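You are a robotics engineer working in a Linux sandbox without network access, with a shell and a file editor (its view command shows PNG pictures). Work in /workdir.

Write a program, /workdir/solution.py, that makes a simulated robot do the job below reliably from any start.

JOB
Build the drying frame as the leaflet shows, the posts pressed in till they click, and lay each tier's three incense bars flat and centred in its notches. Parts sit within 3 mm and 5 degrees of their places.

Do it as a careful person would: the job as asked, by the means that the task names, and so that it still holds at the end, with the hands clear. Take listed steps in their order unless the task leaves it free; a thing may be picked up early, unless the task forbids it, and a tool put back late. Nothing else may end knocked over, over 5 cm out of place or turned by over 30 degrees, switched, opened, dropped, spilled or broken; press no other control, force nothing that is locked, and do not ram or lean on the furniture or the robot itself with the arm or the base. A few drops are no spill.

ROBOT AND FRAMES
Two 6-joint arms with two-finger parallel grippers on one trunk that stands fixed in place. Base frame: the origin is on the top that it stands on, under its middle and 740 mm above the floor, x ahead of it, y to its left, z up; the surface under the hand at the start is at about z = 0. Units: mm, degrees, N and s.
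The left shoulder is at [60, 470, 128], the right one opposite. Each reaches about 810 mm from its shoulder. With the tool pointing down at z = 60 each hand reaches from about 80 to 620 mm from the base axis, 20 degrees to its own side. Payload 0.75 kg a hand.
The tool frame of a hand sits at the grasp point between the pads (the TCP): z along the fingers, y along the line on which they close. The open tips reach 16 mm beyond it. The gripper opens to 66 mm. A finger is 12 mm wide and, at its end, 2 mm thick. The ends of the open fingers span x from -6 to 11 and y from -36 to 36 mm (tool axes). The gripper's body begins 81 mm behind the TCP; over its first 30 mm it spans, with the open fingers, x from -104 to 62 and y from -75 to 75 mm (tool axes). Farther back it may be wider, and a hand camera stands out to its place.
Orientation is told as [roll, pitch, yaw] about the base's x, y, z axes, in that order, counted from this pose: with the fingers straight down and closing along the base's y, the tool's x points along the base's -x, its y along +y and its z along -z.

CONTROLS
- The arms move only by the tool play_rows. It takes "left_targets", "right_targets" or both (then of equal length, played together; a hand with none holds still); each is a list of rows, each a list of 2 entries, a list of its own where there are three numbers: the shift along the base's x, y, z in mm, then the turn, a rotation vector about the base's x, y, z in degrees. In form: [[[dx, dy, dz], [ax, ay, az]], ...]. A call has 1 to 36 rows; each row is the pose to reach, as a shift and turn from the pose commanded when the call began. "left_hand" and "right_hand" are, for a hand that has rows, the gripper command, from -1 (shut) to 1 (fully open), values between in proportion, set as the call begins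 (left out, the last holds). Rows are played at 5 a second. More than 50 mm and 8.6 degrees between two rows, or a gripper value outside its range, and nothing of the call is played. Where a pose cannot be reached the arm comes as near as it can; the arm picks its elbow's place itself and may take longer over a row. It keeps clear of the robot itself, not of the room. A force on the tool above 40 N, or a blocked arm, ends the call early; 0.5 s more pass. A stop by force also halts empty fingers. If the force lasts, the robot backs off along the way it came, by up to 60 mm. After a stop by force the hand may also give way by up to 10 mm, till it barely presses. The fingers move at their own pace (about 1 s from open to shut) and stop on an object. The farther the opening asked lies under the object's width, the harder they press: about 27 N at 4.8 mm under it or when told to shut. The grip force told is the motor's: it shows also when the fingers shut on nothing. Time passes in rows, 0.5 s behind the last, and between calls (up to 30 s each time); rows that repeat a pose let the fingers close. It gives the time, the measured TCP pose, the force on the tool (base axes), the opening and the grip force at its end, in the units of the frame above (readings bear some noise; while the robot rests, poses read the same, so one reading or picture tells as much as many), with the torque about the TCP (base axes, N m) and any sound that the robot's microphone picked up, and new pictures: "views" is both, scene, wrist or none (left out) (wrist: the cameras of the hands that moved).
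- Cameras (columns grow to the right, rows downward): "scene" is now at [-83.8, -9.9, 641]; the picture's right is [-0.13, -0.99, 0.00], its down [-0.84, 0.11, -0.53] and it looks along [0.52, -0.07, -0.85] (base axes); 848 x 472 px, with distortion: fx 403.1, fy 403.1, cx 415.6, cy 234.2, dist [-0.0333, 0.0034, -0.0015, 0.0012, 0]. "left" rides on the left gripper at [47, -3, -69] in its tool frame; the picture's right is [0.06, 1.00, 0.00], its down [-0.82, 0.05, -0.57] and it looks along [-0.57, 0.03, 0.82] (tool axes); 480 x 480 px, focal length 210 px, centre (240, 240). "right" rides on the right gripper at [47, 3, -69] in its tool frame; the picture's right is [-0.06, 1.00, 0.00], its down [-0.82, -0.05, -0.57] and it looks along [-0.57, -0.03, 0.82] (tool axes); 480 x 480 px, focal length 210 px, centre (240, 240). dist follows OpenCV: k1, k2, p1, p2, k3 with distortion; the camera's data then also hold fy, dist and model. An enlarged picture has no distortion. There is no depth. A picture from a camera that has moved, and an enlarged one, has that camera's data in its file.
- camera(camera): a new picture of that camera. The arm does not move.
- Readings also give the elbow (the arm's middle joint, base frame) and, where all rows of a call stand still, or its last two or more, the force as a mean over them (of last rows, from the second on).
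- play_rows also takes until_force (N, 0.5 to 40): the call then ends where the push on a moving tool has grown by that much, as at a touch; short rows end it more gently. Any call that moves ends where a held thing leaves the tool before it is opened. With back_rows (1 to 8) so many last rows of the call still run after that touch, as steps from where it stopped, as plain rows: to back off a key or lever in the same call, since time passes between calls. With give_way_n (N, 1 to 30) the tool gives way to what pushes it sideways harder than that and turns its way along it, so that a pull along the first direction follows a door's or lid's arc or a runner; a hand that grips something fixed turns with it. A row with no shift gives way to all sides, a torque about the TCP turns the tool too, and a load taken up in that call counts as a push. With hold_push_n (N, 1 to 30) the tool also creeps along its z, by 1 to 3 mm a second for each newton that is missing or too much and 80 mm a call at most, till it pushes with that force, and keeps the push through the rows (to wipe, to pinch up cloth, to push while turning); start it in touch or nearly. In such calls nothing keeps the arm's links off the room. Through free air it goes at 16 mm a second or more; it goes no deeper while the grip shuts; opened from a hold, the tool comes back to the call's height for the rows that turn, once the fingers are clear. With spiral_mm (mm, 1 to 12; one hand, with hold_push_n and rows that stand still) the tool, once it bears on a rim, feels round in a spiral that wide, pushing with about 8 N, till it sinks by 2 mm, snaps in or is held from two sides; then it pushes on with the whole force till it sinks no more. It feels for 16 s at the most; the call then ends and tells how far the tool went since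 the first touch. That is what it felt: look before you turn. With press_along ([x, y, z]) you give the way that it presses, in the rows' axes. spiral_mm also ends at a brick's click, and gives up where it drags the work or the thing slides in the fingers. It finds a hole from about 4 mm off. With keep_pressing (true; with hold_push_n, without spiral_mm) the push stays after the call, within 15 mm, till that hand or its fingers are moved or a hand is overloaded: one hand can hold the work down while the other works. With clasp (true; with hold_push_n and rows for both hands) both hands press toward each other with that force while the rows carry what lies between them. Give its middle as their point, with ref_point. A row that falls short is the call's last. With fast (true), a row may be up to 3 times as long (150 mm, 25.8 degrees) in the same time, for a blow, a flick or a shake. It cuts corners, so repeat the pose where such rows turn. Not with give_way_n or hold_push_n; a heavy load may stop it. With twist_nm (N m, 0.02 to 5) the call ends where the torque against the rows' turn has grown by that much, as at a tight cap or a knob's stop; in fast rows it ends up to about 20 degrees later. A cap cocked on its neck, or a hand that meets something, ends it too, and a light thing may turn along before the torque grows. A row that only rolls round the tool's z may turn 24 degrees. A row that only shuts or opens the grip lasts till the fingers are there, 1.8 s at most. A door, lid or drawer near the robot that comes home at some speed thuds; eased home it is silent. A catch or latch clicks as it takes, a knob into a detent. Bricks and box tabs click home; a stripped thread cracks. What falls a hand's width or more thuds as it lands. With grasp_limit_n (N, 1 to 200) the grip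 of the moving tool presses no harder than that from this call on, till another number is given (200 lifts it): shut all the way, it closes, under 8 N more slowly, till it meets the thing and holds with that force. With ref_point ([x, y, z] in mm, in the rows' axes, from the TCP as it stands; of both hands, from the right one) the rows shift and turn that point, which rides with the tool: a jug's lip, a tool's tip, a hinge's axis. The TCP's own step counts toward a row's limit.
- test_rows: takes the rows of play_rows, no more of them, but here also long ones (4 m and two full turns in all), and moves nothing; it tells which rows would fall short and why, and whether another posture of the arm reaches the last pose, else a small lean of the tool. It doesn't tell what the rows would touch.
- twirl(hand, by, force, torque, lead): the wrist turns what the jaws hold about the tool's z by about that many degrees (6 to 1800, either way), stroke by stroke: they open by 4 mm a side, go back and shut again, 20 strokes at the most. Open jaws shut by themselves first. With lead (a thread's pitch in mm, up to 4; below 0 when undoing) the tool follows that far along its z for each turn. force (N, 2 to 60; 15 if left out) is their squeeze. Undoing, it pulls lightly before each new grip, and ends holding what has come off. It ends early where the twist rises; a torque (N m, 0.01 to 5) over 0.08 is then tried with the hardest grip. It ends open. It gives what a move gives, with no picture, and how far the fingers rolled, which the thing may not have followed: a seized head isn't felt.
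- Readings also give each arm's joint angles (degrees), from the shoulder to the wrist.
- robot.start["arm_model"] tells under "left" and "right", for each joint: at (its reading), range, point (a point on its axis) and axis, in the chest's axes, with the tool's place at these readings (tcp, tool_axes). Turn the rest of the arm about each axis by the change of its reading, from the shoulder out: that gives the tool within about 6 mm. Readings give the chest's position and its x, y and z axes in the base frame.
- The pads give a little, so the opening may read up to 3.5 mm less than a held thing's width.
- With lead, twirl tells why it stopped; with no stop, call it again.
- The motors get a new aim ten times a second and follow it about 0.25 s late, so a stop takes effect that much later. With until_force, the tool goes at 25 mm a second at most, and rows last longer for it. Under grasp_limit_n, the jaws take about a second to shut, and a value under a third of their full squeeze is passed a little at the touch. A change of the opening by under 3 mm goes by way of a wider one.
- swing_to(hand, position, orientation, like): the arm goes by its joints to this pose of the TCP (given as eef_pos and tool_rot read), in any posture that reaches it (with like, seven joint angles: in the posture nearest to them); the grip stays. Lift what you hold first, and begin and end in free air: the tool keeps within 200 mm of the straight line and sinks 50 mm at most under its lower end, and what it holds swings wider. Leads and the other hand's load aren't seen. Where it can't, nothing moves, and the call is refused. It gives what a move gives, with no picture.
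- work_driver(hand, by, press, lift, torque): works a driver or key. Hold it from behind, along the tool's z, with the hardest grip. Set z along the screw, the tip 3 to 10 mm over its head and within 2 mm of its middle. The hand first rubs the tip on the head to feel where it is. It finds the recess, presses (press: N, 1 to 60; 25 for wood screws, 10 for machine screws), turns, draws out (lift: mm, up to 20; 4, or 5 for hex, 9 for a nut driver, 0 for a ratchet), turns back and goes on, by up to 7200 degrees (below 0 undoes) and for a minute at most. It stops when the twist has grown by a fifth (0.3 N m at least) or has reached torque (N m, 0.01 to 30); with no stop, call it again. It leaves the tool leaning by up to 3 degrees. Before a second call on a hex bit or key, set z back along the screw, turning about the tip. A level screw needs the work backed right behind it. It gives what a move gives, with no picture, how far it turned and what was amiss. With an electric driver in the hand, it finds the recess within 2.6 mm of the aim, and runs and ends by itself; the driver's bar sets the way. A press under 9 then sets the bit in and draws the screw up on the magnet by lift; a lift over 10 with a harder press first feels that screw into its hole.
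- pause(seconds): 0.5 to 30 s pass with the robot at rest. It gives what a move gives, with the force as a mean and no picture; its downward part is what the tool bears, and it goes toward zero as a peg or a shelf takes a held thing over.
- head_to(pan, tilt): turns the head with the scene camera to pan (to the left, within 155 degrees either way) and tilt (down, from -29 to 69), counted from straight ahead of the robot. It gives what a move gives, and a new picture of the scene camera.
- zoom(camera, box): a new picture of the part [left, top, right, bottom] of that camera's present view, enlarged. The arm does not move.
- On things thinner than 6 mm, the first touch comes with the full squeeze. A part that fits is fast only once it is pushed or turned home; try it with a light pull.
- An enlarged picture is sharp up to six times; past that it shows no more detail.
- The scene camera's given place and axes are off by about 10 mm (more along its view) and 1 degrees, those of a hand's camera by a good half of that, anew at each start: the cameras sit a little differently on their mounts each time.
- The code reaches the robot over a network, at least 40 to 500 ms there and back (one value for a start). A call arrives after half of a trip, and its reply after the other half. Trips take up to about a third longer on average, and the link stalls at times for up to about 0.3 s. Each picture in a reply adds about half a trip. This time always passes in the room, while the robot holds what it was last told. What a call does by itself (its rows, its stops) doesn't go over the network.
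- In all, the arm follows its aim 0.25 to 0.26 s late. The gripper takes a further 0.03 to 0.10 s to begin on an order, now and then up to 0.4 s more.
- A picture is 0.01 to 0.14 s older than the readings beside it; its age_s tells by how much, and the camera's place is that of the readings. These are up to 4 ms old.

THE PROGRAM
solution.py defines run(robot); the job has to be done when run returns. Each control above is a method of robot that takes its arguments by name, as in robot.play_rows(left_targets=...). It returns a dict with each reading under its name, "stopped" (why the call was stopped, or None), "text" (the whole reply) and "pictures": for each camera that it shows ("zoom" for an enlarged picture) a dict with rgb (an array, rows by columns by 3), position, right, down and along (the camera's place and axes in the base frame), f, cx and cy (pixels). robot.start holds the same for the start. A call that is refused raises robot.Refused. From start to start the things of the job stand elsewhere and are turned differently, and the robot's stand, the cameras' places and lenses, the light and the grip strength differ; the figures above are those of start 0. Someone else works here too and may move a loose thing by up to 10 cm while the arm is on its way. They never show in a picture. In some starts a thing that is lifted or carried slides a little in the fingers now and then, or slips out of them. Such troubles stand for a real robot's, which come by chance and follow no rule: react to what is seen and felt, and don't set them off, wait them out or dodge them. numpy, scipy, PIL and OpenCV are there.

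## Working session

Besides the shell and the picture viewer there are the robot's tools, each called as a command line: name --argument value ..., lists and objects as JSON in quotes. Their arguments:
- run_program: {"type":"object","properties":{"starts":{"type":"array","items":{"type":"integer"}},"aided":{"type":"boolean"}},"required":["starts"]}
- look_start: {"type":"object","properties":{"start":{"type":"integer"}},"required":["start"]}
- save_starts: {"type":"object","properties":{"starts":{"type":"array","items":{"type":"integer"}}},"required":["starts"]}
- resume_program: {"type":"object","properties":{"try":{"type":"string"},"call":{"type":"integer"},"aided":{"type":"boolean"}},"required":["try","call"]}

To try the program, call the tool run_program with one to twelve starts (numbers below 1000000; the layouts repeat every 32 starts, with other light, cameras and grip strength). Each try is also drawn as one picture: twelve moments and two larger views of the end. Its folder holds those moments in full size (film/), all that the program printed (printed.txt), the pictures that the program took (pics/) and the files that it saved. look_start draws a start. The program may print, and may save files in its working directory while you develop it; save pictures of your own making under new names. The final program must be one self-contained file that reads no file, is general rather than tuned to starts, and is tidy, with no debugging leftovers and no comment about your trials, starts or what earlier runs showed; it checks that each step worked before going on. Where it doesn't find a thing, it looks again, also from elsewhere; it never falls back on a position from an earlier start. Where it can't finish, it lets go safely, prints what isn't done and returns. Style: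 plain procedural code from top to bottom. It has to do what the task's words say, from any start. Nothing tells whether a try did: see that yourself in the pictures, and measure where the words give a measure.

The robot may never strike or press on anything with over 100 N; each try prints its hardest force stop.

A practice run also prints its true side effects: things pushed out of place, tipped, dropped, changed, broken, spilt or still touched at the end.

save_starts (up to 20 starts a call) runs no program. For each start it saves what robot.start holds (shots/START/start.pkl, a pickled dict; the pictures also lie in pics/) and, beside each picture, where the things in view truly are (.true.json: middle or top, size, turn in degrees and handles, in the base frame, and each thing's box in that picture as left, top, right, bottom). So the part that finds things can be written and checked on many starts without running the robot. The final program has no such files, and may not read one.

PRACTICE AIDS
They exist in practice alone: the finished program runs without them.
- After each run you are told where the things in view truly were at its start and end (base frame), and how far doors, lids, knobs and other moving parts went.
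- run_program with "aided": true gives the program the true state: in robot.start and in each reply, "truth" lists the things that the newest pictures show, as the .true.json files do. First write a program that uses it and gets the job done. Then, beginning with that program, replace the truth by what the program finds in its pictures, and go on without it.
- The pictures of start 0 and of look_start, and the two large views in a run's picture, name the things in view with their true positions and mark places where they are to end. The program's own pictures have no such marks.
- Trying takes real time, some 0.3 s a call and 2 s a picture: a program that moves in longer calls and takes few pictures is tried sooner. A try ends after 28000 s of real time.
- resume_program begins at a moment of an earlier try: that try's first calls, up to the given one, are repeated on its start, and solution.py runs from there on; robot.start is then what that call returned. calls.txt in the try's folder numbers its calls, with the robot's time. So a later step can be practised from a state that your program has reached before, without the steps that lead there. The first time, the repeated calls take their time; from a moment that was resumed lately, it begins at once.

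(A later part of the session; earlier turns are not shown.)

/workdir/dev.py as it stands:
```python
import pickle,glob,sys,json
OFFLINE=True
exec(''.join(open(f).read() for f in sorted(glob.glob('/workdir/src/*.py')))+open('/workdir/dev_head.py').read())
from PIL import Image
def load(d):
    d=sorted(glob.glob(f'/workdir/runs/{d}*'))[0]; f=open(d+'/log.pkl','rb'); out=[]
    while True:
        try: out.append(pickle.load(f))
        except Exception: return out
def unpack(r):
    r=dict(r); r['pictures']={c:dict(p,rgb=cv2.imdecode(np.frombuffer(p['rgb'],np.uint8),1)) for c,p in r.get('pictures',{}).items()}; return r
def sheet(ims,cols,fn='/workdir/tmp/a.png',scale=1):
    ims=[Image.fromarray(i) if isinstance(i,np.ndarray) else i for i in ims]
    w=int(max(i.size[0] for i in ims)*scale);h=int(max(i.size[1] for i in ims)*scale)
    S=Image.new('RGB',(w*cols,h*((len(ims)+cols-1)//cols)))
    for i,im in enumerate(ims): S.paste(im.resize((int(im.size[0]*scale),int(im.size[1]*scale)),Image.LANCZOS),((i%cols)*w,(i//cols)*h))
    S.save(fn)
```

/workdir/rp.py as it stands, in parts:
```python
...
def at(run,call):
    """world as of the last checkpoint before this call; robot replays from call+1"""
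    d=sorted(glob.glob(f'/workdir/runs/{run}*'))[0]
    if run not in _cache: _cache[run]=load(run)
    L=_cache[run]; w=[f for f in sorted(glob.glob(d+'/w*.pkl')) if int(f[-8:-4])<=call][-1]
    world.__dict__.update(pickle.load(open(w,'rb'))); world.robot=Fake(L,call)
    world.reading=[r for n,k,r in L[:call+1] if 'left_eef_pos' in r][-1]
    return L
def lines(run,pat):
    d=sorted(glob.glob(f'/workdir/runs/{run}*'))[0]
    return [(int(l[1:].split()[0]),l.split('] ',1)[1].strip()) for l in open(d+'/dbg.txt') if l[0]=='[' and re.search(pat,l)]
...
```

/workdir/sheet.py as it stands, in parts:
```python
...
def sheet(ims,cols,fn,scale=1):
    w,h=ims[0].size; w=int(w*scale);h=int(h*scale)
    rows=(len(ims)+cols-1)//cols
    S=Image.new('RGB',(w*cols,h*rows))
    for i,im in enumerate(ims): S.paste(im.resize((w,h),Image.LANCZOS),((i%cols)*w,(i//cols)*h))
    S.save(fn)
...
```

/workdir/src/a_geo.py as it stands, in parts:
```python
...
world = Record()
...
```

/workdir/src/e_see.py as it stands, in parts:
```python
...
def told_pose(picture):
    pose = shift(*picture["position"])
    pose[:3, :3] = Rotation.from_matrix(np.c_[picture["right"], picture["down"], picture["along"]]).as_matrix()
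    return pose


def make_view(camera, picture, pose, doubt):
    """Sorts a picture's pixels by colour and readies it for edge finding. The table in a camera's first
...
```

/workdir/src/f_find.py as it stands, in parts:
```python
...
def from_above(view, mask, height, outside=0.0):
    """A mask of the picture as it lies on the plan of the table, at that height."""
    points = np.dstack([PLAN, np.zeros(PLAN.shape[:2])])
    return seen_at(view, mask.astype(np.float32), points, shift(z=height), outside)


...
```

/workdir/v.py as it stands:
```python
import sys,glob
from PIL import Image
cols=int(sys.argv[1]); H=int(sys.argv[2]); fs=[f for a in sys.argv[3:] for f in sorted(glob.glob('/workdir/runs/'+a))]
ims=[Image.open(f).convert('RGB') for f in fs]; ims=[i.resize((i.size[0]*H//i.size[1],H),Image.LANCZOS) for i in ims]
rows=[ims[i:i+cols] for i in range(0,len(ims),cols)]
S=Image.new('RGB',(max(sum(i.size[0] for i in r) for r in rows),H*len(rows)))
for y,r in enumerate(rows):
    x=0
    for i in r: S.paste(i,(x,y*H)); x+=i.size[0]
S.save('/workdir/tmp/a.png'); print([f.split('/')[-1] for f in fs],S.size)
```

View /workdir/runs/025_start18/film.png

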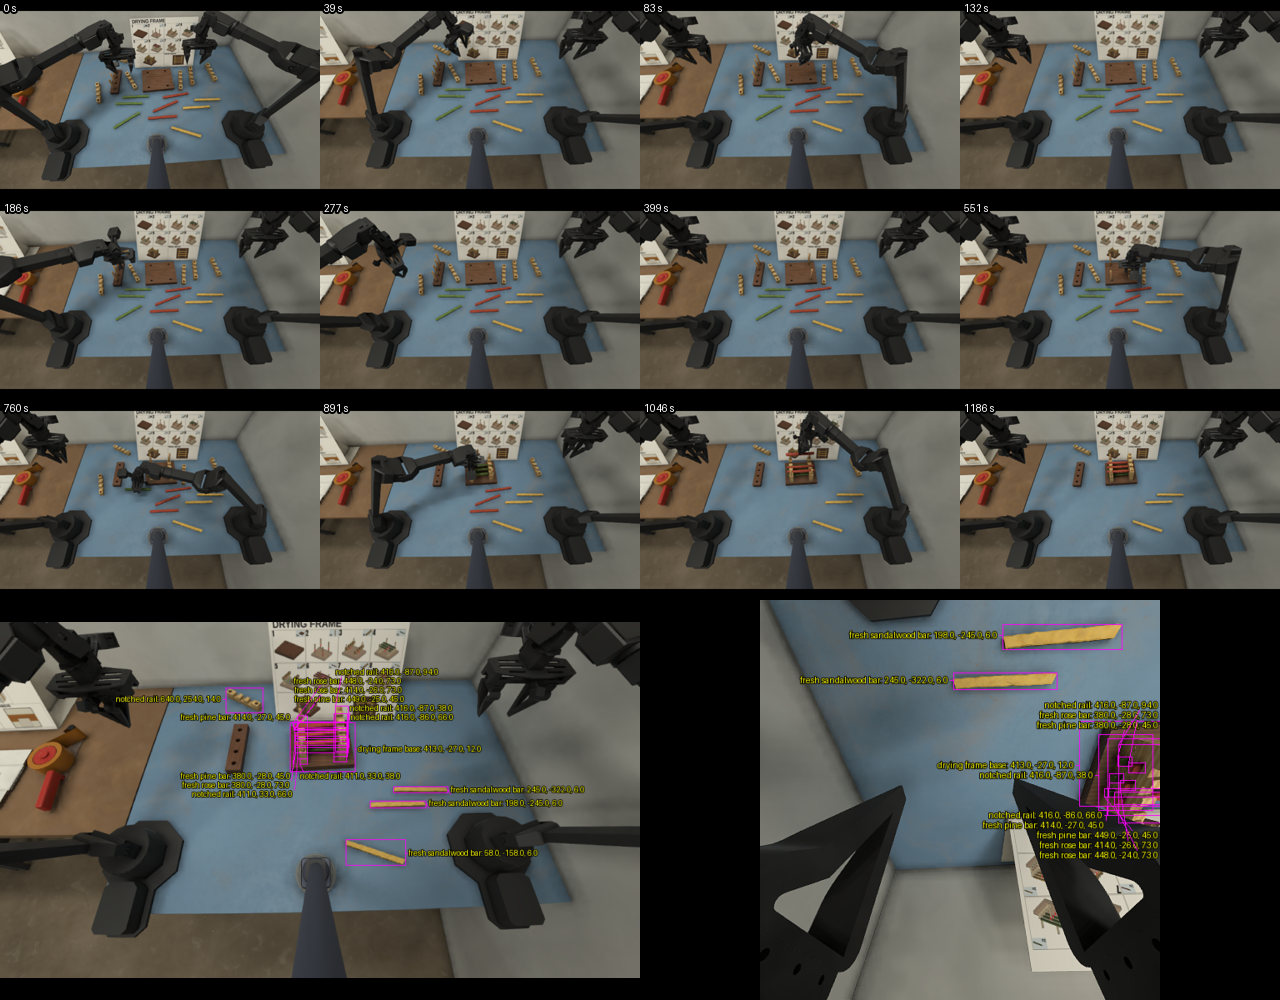

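```bash
cd /workdir && grep -H "room" runs/025*/dbg.txt runs/021*/dbg.txt runs/020*/dbg.txt | sed 's/np.float64//g' | cut -c6-100; awk -F'[][ ]' '($2>=53 && $2<=114) || ($2>=489 && $2<=506)' runs/025_start18/dbg.txt | grep -E "rail|drag" | grep -v placed | cut -c1-170 | awk 'NR<=14 || NR>=(NR>0?0:0)' | head -44
cat > t55.py <<'EOF'
exec(open('rp.py').read())
ims=[]
for run in sys.argv[1:]:
    c=lines(run,'^room')[-1][0]; L=at(run,200); n,k,r=L[c]; p=unpack(r)['pictures']['zoom']
    v=make_view('scene',p,told_pose(p)@world.scene_error,np.zeros(6))
    top=np.dstack([from_above(v,p['rgb'][...,i],0) for i in range(3)]).astype(np.uint8)
    paper=from_above(v,~np.any(list(v.masks.values()),0),0); paper=cv2.morphologyEx(paper,cv2.MORPH_OPEN,np.ones((3,3)))>0.5
    m=top.copy(); m[paper]=(255,0,255)
    ims+=[top[::-1,::-1][:130],m[::-1,::-1][:130]]
sheet(ims,2,scale=1.6)
EOF
python3 t55.py 025_start18 025_start4 025_start13 025_start16 025_start19
```

```text
025_start13/dbg.txt:[4 8.4] room 769.00 -600 ((559.5), (-271.5), (164.5))
025_start13/dbg.txt:[53 134.6] room 758.50 -645.00 ((557.575), (-261.0), (182.0))
025_start16/dbg.txt:[4 8.9] room 629.00 -600 ((430.0), (-268.0), (168.0))
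025_start16/dbg.txt:[54 138.7] room 646.50 -645.00 ((437.0), (-254.0), (185.5))
025_start17/dbg.txt:[4 9.4] room 671.00 -585 ((475.5), (-187.5), (245.0))
025_start17/dbg.txt:[52 142.0] room 695.50 -592.50 ((493.0), (-194.5), (248.5))
025_start18/dbg.txt:[4 8.4] room 734.00 -600 ((517.5), (-296.0), (283.5))
025_start18/dbg.txt:[53 133.2] room 751.50 -648.50 ((538.5), (-310.0), (283.5))
025_start19/dbg.txt:[4 8.7] room 594.00 -589.00 ((360.0), (-149.0), (297.9199999999996))
025_start19/dbg.txt:[53 139.3] room 604.50 -592.50 ((374.0), (-152.5), (297.5))
025_start4/dbg.txt:[4 8.4] room 692.00 -600 ((493.0), (-261.0), (171.5))
025_start4/dbg.txt:[53 143.1] room 748.00 -648.50 ((538.5), (-275.0), (168.0))
021_start4/dbg.txt:[4 8.6] room 695.50 -600 ((496.5), (-262.19), (171.5))
021_start4/dbg.txt:[53 154.7] room 748.00 -648.50 ((538.5), (-275.0), (168.0))
021_start5/dbg.txt:[4 8.6] room 734.00 -600 ((524.5), (-230.34), (210.0))
021_start5/dbg.txt:[52 148.6] room 748.00 -648.50 ((535.0), (-212.0), (231.0))
021_start6/dbg.txt:[4 9.4] room 730.50 -600 ((538.5), (-278.5), (150.5))
021_start6/dbg.txt:[52 158.7] room 741.00 -645.00 ((542.0), (-298.03), (143.5))
021_start7/dbg.txt:[4 9.6] room 692.00 -600 ((500.0), (-233.0), (205.69499999999994))
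021_start7/dbg.txt:[53 162.2] room 695.50 -641.50 ((503.5), (-254.0), (192.5))
021_start9/dbg.txt:[4 9.2] room 779.50 -600 ((563.0), (-271.5), (185.5))
021_start9/dbg.txt:[53 147.2] room 748.00 -645.00 ((542.0), (-250.5), (192.5))
020_start0/dbg.txt:[4 9.3] room 737.50 -600 ((542.0), (-264.5), (168.0))
020_start0/dbg.txt:[53 149.2] room 748.00 -641.50 ((549.0), (-271.5), (168.0))
020_start1/dbg.txt:[4 8.9] room 772.50 -600 ((556.0), (-341.5), (108.5))
020_start1/dbg.txt:[53 143.1] room 748.00 -648.50 ((538.5), (-327.5), (115.5))
020_start2/dbg.txt:[4 9.1] room 723.50 -600 ((531.5), (-275.0), (157.5))
020_start2/dbg.txt:[53 157.0] room 748.00 -641.50 ((545.5), (-277.38), (164.5))
020_start3/dbg.txt:[4 9.1] room 755.00 -600 ((552.5), (-261.0), (182.0))
020_start3/dbg.txt:[53 146.3] room 751.50 -645.00 ((556.0), (-268.0), (175.0))
020_start5/dbg.txt:[4 8.7] room 734.00 -600 ((524.5), (-230.23499999999999), (210.0))
020_start5/dbg.txt:[52 148.1] room 748.00 -648.50 ((535.0), (-214.94), (231.0))
[54 133.2] place rail 0 True [ 241.79 -323.01    7.53] 87.95 -0.00 [0.34] 0.31 1.00
[54 133.2] place rail 0 True [340.17 350.7   15.43] 13.79 0.00 [0.93] 0.93 1.00
[54 133.2] place rail 0 True [ 405.05 -182.93   13.25] 172.28 -0.00 [0.98] 0.98 1.00
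[54 133.2] place rail 0 True [ 437.81 -262.09   13.51] 174.87 0.00 [0.9] 0.90 1.00
[54 133.2] place rail 0 True [ 460.21 -404.61   15.88] 7.48 -0.00 [0.91] 0.91 1.00
[54 133.2] place rail 0 True [424.86 145.34  13.03] 26.14 0.00 [0.98] 0.98 1.00
[54 133.2] place rail 0 True [  59.34 -153.88    9.2 ] 69.32 -0.00 [0.26] 0.26 1.00
[54 133.2] place rail 0 True [ 198.19 -243.96    8.61] 93.19 -0.00 [0.33] 0.33 1.00
[54 133.2] place rail 0 True [671.02 283.48   9.05] 56.67 -0.00 [0.62] 0.48 1.00
[56 141.6] place rail 0 True [670.13 293.23  17.15] 57.20 -0.00 [0.52] 0.29 1.00
[58 141.6] place rail 0 True [-95.5 391.   14. ] 76.00 0.00 [0.] 0.00 0.29
[58 141.6] place rail 0 True [-96.74 202.11  14.01] 95.41 0.00 [0.] 0.00 0.33
[59 141.6] place rail 0 True [670.98 290.27  13.88] 57.12 -0.00 [0.47] 0.29 1.00
[61 141.6] place rail 0 True [-90.7  313.75  13.8 ] 90.05 -0.00 [0.17] 0.06 0.50
[66 146.2] place rail 0 True [670.38 297.6   17.82] 57.27 -0.00 [0.54] 0.31 1.00
[67 146.2] place rail 0 True [ 403.52 -177.19   15.9 ] 172.28 -0.00 [0.93] 0.93 0.25
[67 146.2] place rail 0 True [-89.87 414.49  12.67] 71.99 0.00 [0.03] 0.01 0.21
[67 146.2] place rail 0 True [-90.35 326.88  13.12] 90.14 -0.00 [0.16] 0.07 0.71
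[68 146.2] place rail 0 True [-93.59 313.88  13.99] 87.50 0.00 [0.07] 0.01 0.38
[70 146.2] place rail 0 True [-92.21 404.75  13.61] 27.93 -0.00 [0.] 0.00 0.33
[71 146.2] place rail 0 True [-90.38 409.84  16.26] 89.63 -0.00 [0.24] 0.05 0.38
[71 146.2] place rail 0 True [-95.57 236.94  13.97] 108.01 0.00 [0.] 0.00 0.50
[72 146.2] place rail 0 True [670.02 297.67  18.12] 57.20 -0.00 [0.54] 0.31 1.00
[73 146.2] place rail 0 True [ 459.69 -398.81   17.03] 7.62 -0.00 [0.99] 0.99 0.38
[73 146.2] place rail 0 True [ 404.67 -177.56   14.45] 172.41 -0.00 [0.92] 0.00 0.00
[73 146.2] place rail 0 True [ 437.45 -256.36   14.87] 175.11 -0.00 [0.98] 0.98 0.25
[74 146.2] place rail 0 True [ 459.64 -398.98   16.85] 7.63 -0.00 [0.99] 0.99 0.38
[74 146.2] place rail 0 True [ 438.4  -257.05   13.43] 175.14 -0.00 [0.96] 0.00 0.00
[79 154.4] place rail 0 True [669.47 291.45  14.82] 57.18 -0.00 [0.58] 0.36 1.00
[80 154.4] place rail 0 True [667.15 290.71  16.76] 57.24 -0.00 [0.57] 0.32 1.00
[95 201.2] place rail 0 True [ 606.43 -308.77   11.05] 113.65 0.00 [0.5] 0.15 1.00
[97 209.5] place rail 0 True [663.46 281.81  14.41] 57.73 0.00 [0.56] 0.35 1.00
[100 221.7] place rail 0 True [660.36 282.22  15.27] 42.44 -0.00 [0.27] 0.19 1.00
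[106 243.7] place rail 0 True [653.21 282.45  15.24] 32.74 -0.00 [0.33] 0.33 1.00
[106 243.7] place rail 0 True [641.74 315.44  24.38] 67.18 0.00 [0.37] 0.21 0.71
[106 243.7] place rail 0 True [713.88 294.46  18.62] 165.01 0.00 [0.35] 0.06 1.00
[112 268.7] place rail 0 True [649.59 305.53  12.62] 9.23 -0.00 [0.49] 0.27 1.00
[112 268.7] place rail 0 True [730.58 287.76   8.98] 163.75 0.00 [0.72] 0.72 0.38
[114 280.2] [('holder', [424.0, 246.0], -1), ('post', [354.0, 247.0], -36), ('post', [401.0, 246.0], -62), ('post', [447.0, 245.0], -107), ('post', [494.0, 243.0], 155), 
[489 1121.3] plan drag left [712.84 285.86  14.  ] [616.83 313.84  14.  ] [659.8  319.15  37.65] [ 0.2  -0.55 -0.81]
[493 1133.1] drag [-1.32  0.14 -5.93  0.11  0.01 -0.46] [-3.2, 0.9, -0.1]
[495 1138.4] dragged [-96.3   27.55  -8.33   0.09   0.16  -0.28] [1.6, -0.4, -0.6]
[500 1148.7] gone rail [616.83 313.84  14.  ] 0.01 1.00
[501 1148.7] place rail 0 False [507.88   3.    89.15] 1.80 -0.71 [0.66] 0.66 1.00Traceback (most recent call last):
  File "/workdir/t55.py", line 4, in <module>
    c=lines(run,'^room')[-1][0]; L=at(run,200); n,k,r=L[c]; p=unpack(r)['pictures']['zoom']
      ~~~~~~~~~~~~~~~~~~^^^^
IndexError: list index out of range
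```

View /workdir/tmp/a.png

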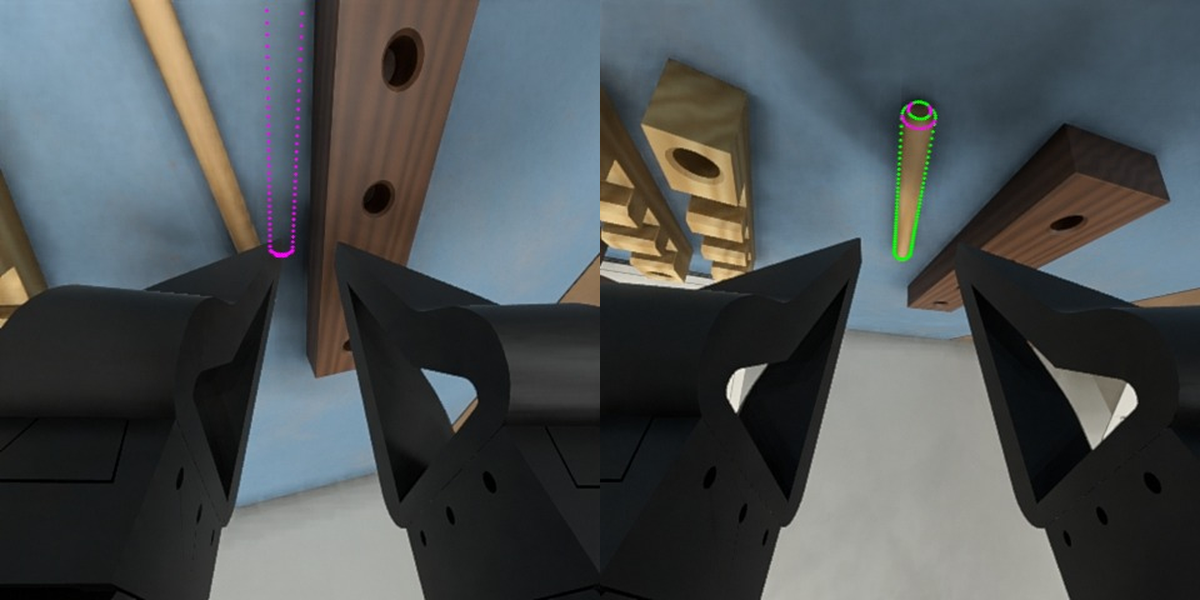

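```bash
cd /workdir && sed -i "s/'^room'/' room '/" t55.py && python3 t55.py 025_start18 025_start4 025_start13 025_start16 025_start19 && awk -F'[][ ]' '($2>=501 && $2<=506)' runs/025_start18/dbg.txt | grep -v placed | cut -c1-170 | head -24
```

```text
[501 1148.7] threaded [417.97  30.   102.72] [0.36] 0.19 0.75
[501 1148.7] place rail 0 False [507.88   3.    89.15] 1.80 -0.71 [0.66] 0.66 1.00
[501 1148.7] place rail 0 False [548.42   0.14  71.11] 170.13 0.61 [0.59] 0.59 1.00
[501 1148.7] place rail 0 False [409.87  14.43  90.43] 92.70 -0.04 [0.09] 0.00 1.00
[501 1148.7] place rail 0 False [396.05 -24.91 101.08] 79.48 -0.26 [0.29] 0.00 1.00
[501 1148.7] place rail 90 False [532.85   8.18  72.11] 165.22 0.49 [0.38] 0.17 1.00
[501 1148.7] place rail 90 False [416.32 -21.87 116.1 ] 81.23 -0.22 [0.43] 0.01 1.00
[501 1148.7] place rail -90 False [534.15   6.55  77.88] 166.33 0.57 [0.53] 0.37 1.00
[501 1148.7] place rail -90 False [403.69 -27.75  88.23] 80.61 -0.26 [0.22] 0.00 0.83
[501 1148.7] place rail 180 False [509.01  13.4   90.73] 0.49 -0.69 [0.35] 0.35 1.00
[501 1148.7] place rail 180 False [543.21   3.14  55.07] 166.02 0.55 [0.38] 0.24 1.00
[501 1148.7] place rail 180 False [407.27   5.    81.72] 92.65 -0.05 [0.2] 0.01 1.00
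[501 1148.7] place rail 180 False [394.94 -25.61  98.19] 82.29 -0.29 [0.22] 0.02 1.00
[505 1166.6] tied [ 1.4   0.12  2.47 -0.37  0.03  0.27]
[505 1166.6] two views 0 [520.05   3.11  77.9 ] -6.77 [-0.46  0.  ] [0.26 0.17] [156. 147.] 0.09
[505 1166.6] two views 90 [524.32   3.43  74.22] -5.79 [-0.47  0.88] [0.3  0.13] [159. 144.] 0.05
[505 1166.6] two views -90 [525.84   3.58  72.91] -6.74 [-0.45 -0.89] [0.31 0.17] [147. 144.] 0.07
[505 1166.6] two views 180 [526.13   3.73  72.76] -5.01 [-0.48  0.05] [0.35 0.11] [154. 141.] 0.06
[505 1166.6] place rail 0 True [668.35 279.92  -1.96] 56.21 0.00 [0.94] 0.94 1.00
[505 1166.6] place rail 0 False [546.77 -12.69  79.5 ] 43.40 -0.58 [0.49] 0.45 1.00
[505 1166.6] place rail 0 False [481.99 -72.02 119.19] 45.01 -0.07 [0.27] 0.10 0.75
[505 1166.6] place rail 0 False [380.44 -54.25  89.71] 3.79 -0.00 [0.] 0.00 0.58
[505 1166.6] place rail 90 True [671.88 284.7   -3.31] 58.02 -0.00 [0.76] 0.76 1.00
[505 1166.6] place rail 90 False [552.25 -14.18  72.13] 43.83 -0.60 [0.48] 0.36 1.00
```

View /workdir/tmp/a.png

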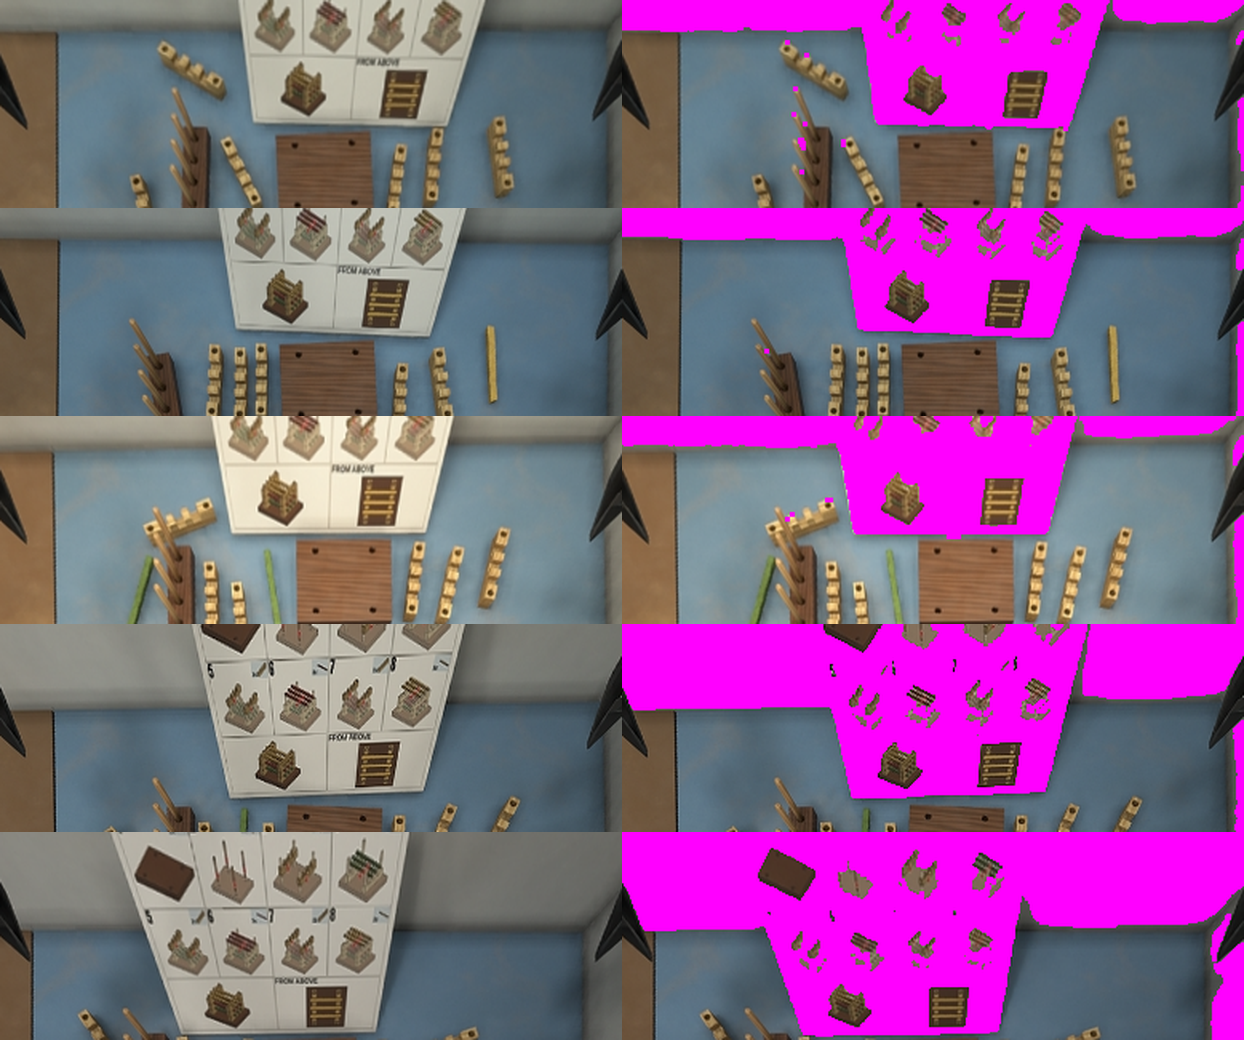

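```bash
cd /workdir && grep -E "MISHAP|plan yellow|look yellow|gone|two views|place yellow" runs/025_start13/dbg.txt | cut -c1-170 | awk -F'[][ ]' '$2>500' | awk '!/two views/ || $NF>0.5' | awk '!/place yellow/ || $(NF-1)>0.5' | head -50; ls runs/025_start13/*look0.jpg | tail -9 | xargs -n1 basename | tr '\n' ' '
```

```text
[501 1181.8] plan yellow right 0.67 [ 265.5  -375.67    5.5 ] [ 2.49  0.   12.99] [-0.26  0.   -0.97] 39.00 True [-34.    0.   88.5]
[504 1190.7] look yellow [-5.57  3.33 -0.06 -0.03  0.   -0.51] [0.91] [122.] 0.91 1.00
[506 1193.6] look yellow [-0.04  0.14 -0.06 -0.05  0.   -0.05] [0.93] [122.] 0.93 1.00
[527 1236.2] plan yellow right 0.42 [405.54 -74.35 100.5 ] [ 2.49  0.   12.99] [-0.26  0.   -0.97] 39.00 True [-34.    0.   88.5]
[530 1245.0] look yellow [-0.27 -0.37  0.13  0.03  0.01 -0.12] [0.8] [122.] 0.31 1.00
[530 1245.0] MISHAP the yellow is not where it was
[533 1250.1] place yellow 0 False [ 521.12 -155.13   82.11] 167.35 0.69 [0.56] 0.52 1.00
[533 1250.1] place yellow 90 False [ 503.45 -147.11  100.64] 164.93 0.75 [0.51] 0.51 1.00
[533 1250.1] place yellow 90 False [ 404.6  -152.6    96.27] 162.63 0.72 [0.57] 0.57 1.00
[539 1275.3] place yellow 0 False [405.23 -74.09 105.12] 91.11 0.06 [0.91] 0.91 0.92
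[539 1275.3] place yellow 0 False [401.24 -31.66 117.03] 96.89 0.43 [0.67] 0.67 0.58
[539 1275.3] place yellow 0 False [404.34 -98.33 108.65] 90.84 0.04 [0.7] 0.54 1.00
[539 1275.3] place yellow 90 False [402.9  -70.5  117.11] 91.02 0.05 [0.91] 0.91 0.83
[539 1275.3] two views 0 [406.02 -74.55 100.02] 90.60 [-0.   -0.04] [0.77 0.9 ] [ 69. 105.] 0.87
[539 1275.3] two views 90 [405.95 -75.63 100.13] 90.47 [-0.    0.93] [0.74 0.92] [ 69. 106.] 0.83
[539 1275.3] two views 0 [405.47 -25.16  99.97] 90.61 [-0.   -0.04] [0.69 0.88] [49. 73.] 0.66
[539 1275.3] two views 0 [406.25 -99.34  99.79] 90.61 [ 0.01 -0.05] [0.67 0.7 ] [ 67. 117.] 0.56
[540 1275.3] plan yellow right 0.75 [406.02 -74.55 100.02] [13.03  0.   12.36] [-0.5   0.   -0.87] 39.00 True [34.   0.  88.5]
[543 1285.8] look yellow [-0.25 -0.48 -0.    0.04  0.01  0.09] [0.5] [113.] 0.09 1.00
[543 1285.8] MISHAP the yellow is not where it was
[546 1291.0] place yellow 0 False [ 521.18 -155.14   81.9 ] 167.01 0.69 [0.62] 0.57 1.00
[546 1291.0] place yellow 0 False [ 545.61 -112.59   91.64] 170.49 0.71 [0.51] 0.51 1.00
[546 1291.0] place yellow 90 False [ 503.71 -147.    101.64] 164.71 0.76 [0.56] 0.56 1.00
[554 1321.7] place yellow 90 False [391.56 -87.86  78.14] 133.24 -0.61 [0.56] 0.56 1.00
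[554 1321.7] place yellow 90 False [396.01 -66.41  82.69] 130.42 -0.58 [0.56] 0.56 1.00
[558 1334.6] place yellow 0 False [ 546.46 -156.03   62.11] 165.36 0.60 [0.8] 0.80 0.96
[558 1334.6] place yellow 0 False [ 560.06 -156.68   62.21] 168.81 0.59 [0.59] 0.59 0.75
[558 1334.6] two views 0 [ 549.03 -155.22   73.69] 168.96 [ 0.65 -0.04] [0.88 0.83] [16. 65.] 0.88
[558 1334.6] two views 90 [ 507.7  -148.25  116.07] 164.46 [0.79 0.61] [0.39 0.62] [107.  68.] 0.51
[559 1334.6] plan yellow right 18.56 [ 549.03 -155.22   73.69] [-34.01   0.    14.88] [ 0.71  0.   -0.71] 39.00 False [160.   50.    5.5]
[562 1347.4] look yellow [ 0.29 -2.56 -0.04 -0.58  0.37 -3.02] [0.37] [119.] 0.18 0.96
[562 1347.4] MISHAP the yellow is not where it was
[565 1352.2] place yellow 0 False [ 553.64 -155.49   69.99] 170.49 0.56 [0.52] 0.52 1.00
[565 1352.2] place yellow 0 False [ 521.12 -155.13   82.13] 167.36 0.69 [0.56] 0.52 1.00
[565 1352.2] place yellow 90 False [ 503.5  -146.97  100.71] 164.68 0.75 [0.78] 0.78 1.00
[565 1352.2] place yellow 90 False [ 404.61 -152.59   96.26] 162.65 0.72 [0.57] 0.57 1.00
[573 1385.4] place yellow 0 False [562.51  43.69  76.14] 33.61 -0.70 [0.74] 0.74 1.00
[573 1385.4] place yellow 0 False [406.19 -74.8   99.11] 91.17 0.01 [0.9] 0.90 1.00
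[573 1385.4] place yellow 90 False [524.09  23.39  82.73] 36.17 -0.66 [0.75] 0.75 1.00
[573 1385.4] place yellow 90 False [553.76  33.43  69.6 ] 43.65 -0.62 [0.61] 0.61 1.00
[573 1385.4] place yellow 90 False [ 513.39 -116.08   93.87] 170.69 0.71 [0.6] 0.60 1.00
[573 1385.4] two views 0 [405.85 -74.63 100.19] 91.14 [ 0.01 -0.04] [0.77 0.89] [ 69. 122.] 0.86
[574 1385.4] plan yellow right 0.56 [405.85 -74.63 100.19] [ 2.49  0.   12.99] [-0.26  0.   -0.97] 39.00 True [34.   0.  88.5]
[577 1396.6] look yellow [ 0.12 -1.2   0.01  0.04  0.01 -0.5 ] [0.65] [122.] 0.25 1.00
[577 1396.6] MISHAP the yellow is not where it was
[580 1401.7] place yellow 0 False [ 521.12 -155.13   82.12] 167.33 0.69 [0.56] 0.52 1.00
[580 1401.7] place yellow 90 False [ 503.39 -147.09  100.56] 164.92 0.75 [0.54] 0.54 1.00
[580 1401.7] place yellow 90 False [ 404.61 -152.61   96.24] 162.63 0.72 [0.57] 0.57 1.00
[584 1419.8] place yellow 0 False [540.73  26.54  75.13] 37.19 -0.67 [0.78] 0.78 1.00
[584 1419.8] place yellow 0 False [561.7   44.63  74.33] 34.18 -0.71 [0.67] 0.67 1.00
v0530_look0.jpg v0543_look0.jpg v0562_look0.jpg v0577_look0.jpg v0588_look0.jpg v0605_look0.jpg v0628_look0.jpg v0653_look0.jpg v0676_look0.jpg 
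```

```bash
cd /workdir && grep -E "MISHAP|STOPPED|plan (red|green)|placed (red)|entered|seated" runs/025_start4/dbg.txt | cut -c1-170 | awk -F'[][ ]' '$2>200' | grep -v -E "^\[(5[3-9]|6)[0-9]+ " | head -60
```

```text
[202 496.1] seated [0.23 0.03 1.2 ] [-1.3, 1.7, 0.1] False
[207 510.1] plan green left 1.34 [ 67.28 153.77   5.5 ] [-8.17  0.   12.81] [-0.38  0.   -0.92] 39.00 True [ 0.   0.  32.5]
[224 553.0] entered [0.95 0.49 1.56] [1.1, -0.3, -0.4]
[225 555.0] seated [0.84 0.35 1.26] [2.0, -2.5, 0.9] False
[230 565.5] plan green left 2.96 [225.73 162.31   5.5 ] [-9.51  0.   12.99] [-0.26  0.   -0.97] 39.00 True [-34.    0.   32.5]
[250 610.8] entered [-0.33 -0.46 -1.42] [0.6, -1.5, -0.5]
[251 612.6] seated [ 0.45 -1.73  1.06] [2.2, -3.8, 4.3] False
[256 623.0] plan green left 9.70 [292.25 146.94   5.5 ] [25.03  0.   15.36] [ 0.5   0.   -0.87] 39.00 True [34.   0.  32.5]
[278 672.8] entered [-1.43 -1.17  3.69] [-3.7, 3.1, -0.6]
[286 687.9] entered [ 1.01 -1.41  5.78] [1.0, -0.9, 1.0]
[297 706.3] entered [ 0.56 -0.8   5.46] [-1.2, 0.9, 0.7]
[298 708.8] MISHAP the green does not go in
[310 739.2] plan green right 4.16 [210.    0.    5.5] [-2.1   0.   13.67] [ 0.13  0.   -0.99] 29.00 True [34.   0.  32.5]
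[327 777.5] entered [-0.27 -0.08 -0.74] [1.8, 1.5, -0.4]
[328 779.4] seated [-1.2  -0.92  0.98] [-2.7, -2.9, -0.1] False
[350 828.3] entered [-0.4   0.78 -0.07] [0.3, 0.3, -1.1]
[351 831.3] seated [0.38 0.02 1.47] [-0.4, 0.4, 1.6] False
[373 887.4] entered [-0.16 -0.18  5.35] [0.8, 0.0, 1.6]
[375 895.1] seated [0.25 0.43 1.59] [0.3, 0.3, -0.2] False
[380 907.7] plan red right 0.69 [157.62   5.46   5.5 ] [10.49  0.   12.99] [-0.26  0.   -0.97] 39.00 True [ 0.   0.  60.5]
[396 946.0] entered [-0.82 -0.77 -1.5 ] [-1.6, -2.9, -0.3]
[397 947.9] seated [1.03 1.75 1.61] [0.8, 1.0, 2.1] False
[402 957.2] placed red [-1.37  1.77 -0.02  0.01  0.03 -0.35] [0.98] [109.] 0.98 1.00
[402 957.2] plan red right 7.20 [246.32 -56.77   5.5 ] [-0.5  0.  12.5] [ 0.  0. -1.] 23.00 True [-34.    0.   60.5]
[417 991.1] entered [-0.75 -0.7   0.92] [-2.2, -1.1, -0.7]
[418 993.2] seated [-0.52  0.26  2.67] [-0.1, -0.3, -0.5] False
[423 1002.6] placed red [-1.37  1.78 -0.02  0.01  0.03 -0.37] [0.97] [109.] 0.97 1.00
[423 1002.6] placed red [-0.16 -0.11 -0.02 -0.01 -0.02 -0.04] [0.92] [106.] 0.92 0.83
[423 1002.6] plan red right 3.10 [278.11 -34.61   5.5 ] [-9.51  0.   12.99] [-0.26  0.   -0.97] 39.00 True [34.   0.  60.5]
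[442 1043.9] entered [ 1.3  -0.03  2.52] [1.1, 0.0, 0.1]
[443 1045.9] seated [0.34 0.77 1.64] [1.1, 0.5, 0.6] False
[448 1055.6] placed red [-1.4   1.97 -0.02  0.    0.03 -0.49] [0.98] [109.] 0.98 1.00
[448 1055.6] placed red [-0.21 -0.15 -0.03 -0.01 -0.03 -0.01] [0.92] [106.] 0.92 0.83
[448 1055.6] placed red [-0.26  0.14 -0.02  0.01  0.02  0.17] [0.97] [108.] 0.97 1.00
[465 1090.1] entered [-0.44 -0.53  7.34] [0.3, -0.2, 7.4]
[467 1097.4] seated [-0.81 -0.31  2.95] [-0.6, -0.1, 3.1] False
[517 1224.2] STOPPED stopped in row 13 (right hand): the held thing left the tool; the commanded pose is now the measured one
[517 1227.5] MISHAP the rail has slipped out
```

```bash
cd /workdir && awk -F'[][ ]' '$2>=448 && $2<=560' runs/025_start4/dbg.txt | grep -E "\] frame|find frame|plan |sway|two views.*(0\.[89][0-9]|1\.[0-9]+)$|threaded|entered|seated" | cut -c1-150 | head -40; grep "placed green" runs/025_start4/dbg.txt | tail -3| cut -c1-150; echo; awk -F'[][ ]' '$2>=506 && $2<=527' runs/025_start13/dbg.txt | grep -v settle | cut -c1-200; python3 v.py 3 480 '025_start13/v0530*' '025_start13/v0543*' '025_start13/v0527*'
```

```text
[448 1055.6] frame [ 0.1  -0.03  0.    0.    0.    0.01] [0.86]
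[448 1055.6] plan rail left 4.76 [413.65 148.62  14.  ] [-16.73   0.    18.04] [ 0.26  0.   -0.97] 36.00 True [ 0. 60. 82.]
[459 1078.0] frame [ 0.   -0.02  0.    0.    0.    0.  ] [0.88]
[464 1086.0] frame [-0.06 -0.01  0.    0.    0.    0.  ] [0.87]
[465 1090.1] entered [-0.44 -0.53  7.34] [0.3, -0.2, 7.4]
[466 1095.0] sway 4 [-1.15  0.58 22.7   1.33  0.96 -0.07] [1.0, -2.9, -0.1]
[467 1097.4] seated [-0.81 -0.31  2.95] [-0.6, -0.1, 3.1] False
[472 1106.9] frame [0.05 0.25 0.   0.   0.   0.12] [0.89]
[482 1133.8] sway 4 [ 0.13 -0.03  8.47  0.07 -0.16  0.02] [-0.9, 1.8, 8.3]
[483 1138.7] sway 5 [ 0.35  0.07  8.25  0.15  0.15 -0.16] [-0.9, 0.1, 9.7]
[484 1143.5] sway 7 [ 0.51 -0.18  7.79 -0.32 -0.22  0.04] [1.6, -1.2, 11.4]
[485 1148.4] sway 9 [ 1.44 -0.92  6.56 -0.32 -0.06  0.16] [0.6, -0.1, 10.0]
[490 1161.1] frame [ 1.17 -2.1   0.    0.    0.   -0.51] [0.93]
[490 1161.1] plan rail left 12.80 [422.38 104.34  14.  ] [20.5  0.  16. ] [ 0.  0. -1.] 46.00 False [185.   0.  14.]
[507 1203.6] frame [-0.03 -0.14  0.    0.    0.   -0.07] [0.9]
[507 1203.6] plan rail right 0.44 [185.   0.  14.] [-10.51   0.     9.49] [-0.26  0.   -0.97] 46.00 True [  0. -60.  82.]
[521 1235.2] find frame 1 [ 0.16 -0.1   0.    0.    0.    0.04] [0.92]
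[522 1235.2] threaded [420.58 -99.06  94.  ] [0.] 0.00 0.00
[526 1255.8] two views 0 [252.21   7.85  13.7 ] 65.96 [ 0.   -0.01] [0.99 0.91] [168. 170.] 1.01
[526 1255.8] two views 0 [252.21   7.84  13.69] 65.94 [ 0.   -0.01] [0.9  0.99] [170. 168.] 1.00
[527 1255.8] frame [-0.16  0.11  0.    0.    0.   -0.04] [0.9]
[527 1255.8] plan rail right 0.81 [252.05   7.84  14.  ] [-13.5   0.    9. ] [ 0.  0. -1.] 46.00 True [  0. -60.  82.]
[539 1286.4] frame [ 0.01 -0.02  0.    0.    0.   -0.01] [0.91]
[542 1290.9] frame [0.01 0.02 0.   0.   0.   0.01] [0.91]
[543 1294.7] entered [ 0.18  0.89 -2.68] [3.0, 2.5, -0.2]
[544 1297.3] seated [-0.1   0.43  1.49] [0.9, 1.1, -0.1] False
[549 1306.6] frame [0.   0.07 0.   0.   0.   0.02] [0.92]
[549 1306.6] plan yellow right 0.69 [ 470.21 -392.89    5.5 ] [10.49  0.   12.99] [-0.26  0.   -0.97] 39.00 True [-34.    0.   88.5]
[333 789.7] placed green [-0.88  1.72  0.   -0.    0.01 -0.03] [0.94] [108.] 0.94 1.00
[333 789.7] placed green [-1.17  0.57 -0.    0.    0.01  0.39] [0.88] [99.] 0.88 0.83
[333 789.7] placed green [ 0.65  0.04 -0.   -0.    0.01  0.45] [0.95] [105.] 0.95 0.88

[506 1193.6] look yellow [-0.04  0.14 -0.06 -0.05  0.   -0.05] [0.93] [122.] 0.93 1.00
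[508 1198.5] down [ 0.51  0.36 -0.01]
[510 1202.4] shut 13.70 9.90 [ 0.63 -0.06  0.17 -0.24 -0.04  0.2 ]
[516 1216.9] frame [ 0.06  0.01  0.    0.    0.   -0.01] [0.91]
[516 1216.9] load [-0.79 -0.32  0.62  0.74 -0.43  0.28] [0.81 0.56] 145 | [-1.55 -0.36  0.66  0.73 -0.62  0.24] [0.79 0.58] 145 | [11.66 -0.29  3.53 -0.05  8.34 -0.  ] [0.18 0.74] 107 |
[516 1216.9] aim frame [-0.34 -0.44  1.1   0.48  0.08  0.13] [0.93 0.68] [545. 400.] held [-0.87 -0.37  0.44  0.72 -0.45  0.3 ] [0.81 0.59] [101. 111.]
[519 1220.9] frame [-0.   -0.01  0.    0.    0.    0.01] [0.9]
[519 1220.9] load [-0.9   0.12 -0.02  0.61 -0.34 -0.31] [0.82 0.75] 166 | [-0.96  0.11 -0.01  0.61 -0.37 -0.34] [0.81 0.74] 165 | [ 4.97  0.33  2.04 -0.07  4.5  -0.61] [0.16 0.84] 109 |
[519 1220.9] aim frame [-0.   -0.56  1.03  0.54 -0.01  0.1 ] [0.92 0.73] [540. 377.] held [-0.96  0.11 -0.07  0.62 -0.38 -0.33] [0.82 0.74] [102. 111.]
[520 1224.8] entered [-1.18  0.02 -0.02] [-0.6, 0.0, -0.9]
[521 1226.6] seated [-0.4   0.25  2.02] [-0.1, -1.0, 1.0] False
[526 1236.2] frame [ 0.    0.02  0.    0.    0.   -0.02] [0.91]
[526 1236.2] placed yellow [ 2.06 -0.14 -0.    0.02  0.01 -0.07] [0.9] [108.] 0.90 1.00
[527 1236.2] frame [-0.05  0.02  0.    0.    0.    0.03] [0.85]
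[527 1236.2] placed rail [0.12 0.02 0.63 0.04 0.1  0.08] [0.94] [141.] 0.94 0.58
[527 1236.2] placed rail [ 0.06  0.26 -0.2   0.12  0.06  0.17] [0.88] [146.] 0.88 0.54
[527 1236.2] plan yellow right 0.42 [405.54 -74.35 100.5 ] [ 2.49  0.   12.99] [-0.26  0.   -0.97] 39.00 True [-34.    0.   88.5]
['v0530_look0.jpg', 'v0543_look0.jpg', 'v0527_placed0.jpg'] (1816, 480)
```

View /workdir/tmp/a.png

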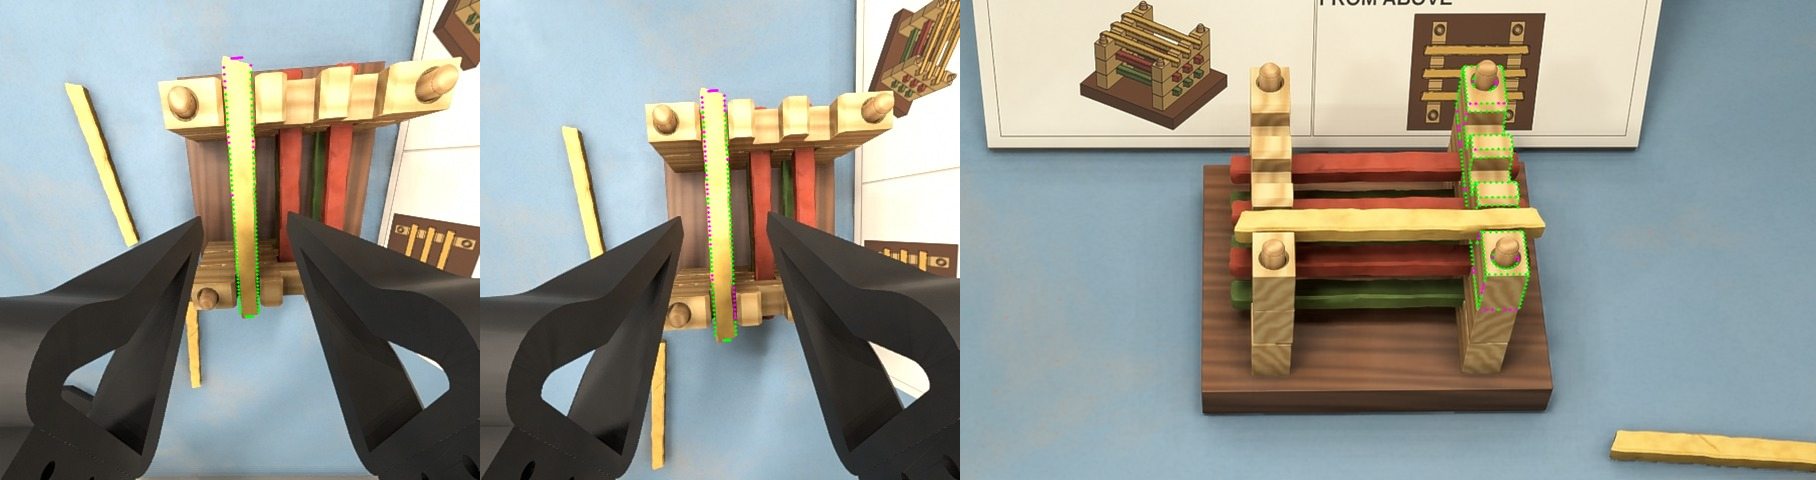

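```bash
cd /workdir && awk -F'[][ ]' '$2>=459 && $2<=490' runs/025_start4/dbg.txt | grep -v -E "settle|load" | cut -c1-190; grep -h "placed rail" runs/02[15]*/dbg.txt | awk '{gsub(/[][]/," "); print $7, $11}' | sort -n | awk '{a[NR]=$1} END{print NR, a[1], a[int(NR*.05)], a[int(NR/2)], a[int(NR*.95)], a[NR-5],a[NR-4],a[NR-3],a[NR-2],a[NR-1],a[NR]}'; python3 v.py 3 420 '025_start4/v0472*' '025_start4/v0490*' '025_start4/v047[3-9]_look*'
```

```text
[459 1078.0] frame [ 0.   -0.02  0.    0.    0.    0.  ] [0.88]
[459 1078.0] aim frame [ 1.05 -0.75 -0.93 -0.2  -0.16  0.02] [0.88 0.62] [516. 200.] held [0.11 0.15 0.08 0.09 0.13 0.24] [0.91 0.94] [ 96. 140.]
[464 1086.0] frame [-0.06 -0.01  0.    0.    0.    0.  ] [0.87]
[464 1086.0] aim frame [ 1.16 -0.29 -0.11 -0.17 -0.22  0.2 ] [0.87 0.67] [500. 174.] held [ 0.04 -0.01 -0.01 -0.13  0.04  0.05] [0.96 0.94] [100. 139.]
[465 1090.1] entered [-0.44 -0.53  7.34] [0.3, -0.2, 7.4]
[466 1095.0] sway 4 [-1.15  0.58 22.7   1.33  0.96 -0.07] [1.0, -2.9, -0.1]
[467 1097.4] seated [-0.81 -0.31  2.95] [-0.6, -0.1, 3.1] False
[472 1106.9] frame [0.05 0.25 0.   0.   0.   0.12] [0.89]
[472 1106.9] placed rail [ 0.4  -0.44  8.54  0.03 -0.03 -0.01] [0.83] [156.] 0.83 0.75
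[475 1117.9] look rail [-1.17 -0.82 -0.8   0.35 -0.11  0.01] [0.71] [139.] 0.71 0.83
[479 1126.4] down [0.38 0.41 0.88]
[481 1128.9] shut 21.30 25.10 [ 0.64  0.31  0.94 -0.38 -0.15  0.14]
[482 1133.8] sway 4 [ 0.13 -0.03  8.47  0.07 -0.16  0.02] [-0.9, 1.8, 8.3]
[483 1138.7] sway 5 [ 0.35  0.07  8.25  0.15  0.15 -0.16] [-0.9, 0.1, 9.7]
[484 1143.5] sway 7 [ 0.51 -0.18  7.79 -0.32 -0.22  0.04] [1.6, -1.2, 11.4]
[485 1148.4] sway 9 [ 1.44 -0.92  6.56 -0.32 -0.06  0.16] [0.6, -0.1, 10.0]
[490 1161.1] frame [ 1.17 -2.1   0.    0.    0.   -0.51] [0.93]
[490 1161.1] placed rail [-0.14  0.07  0.56  0.04 -0.09  0.25] [0.97] [164.] 0.97 0.67
[490 1161.1] plan rail left 12.80 [422.38 104.34  14.  ] [20.5  0.  16. ] [ 0.  0. -1.] 46.00 False [185.   0.  14.]
118 -0.81 -0.29 0.55 1.21 1.41 1.44 1.47 1.64 1.71 8.54
['v0472_placed0.jpg', 'v0490_placed0.jpg', 'v0475_look0.jpg'] (1918, 420)
```

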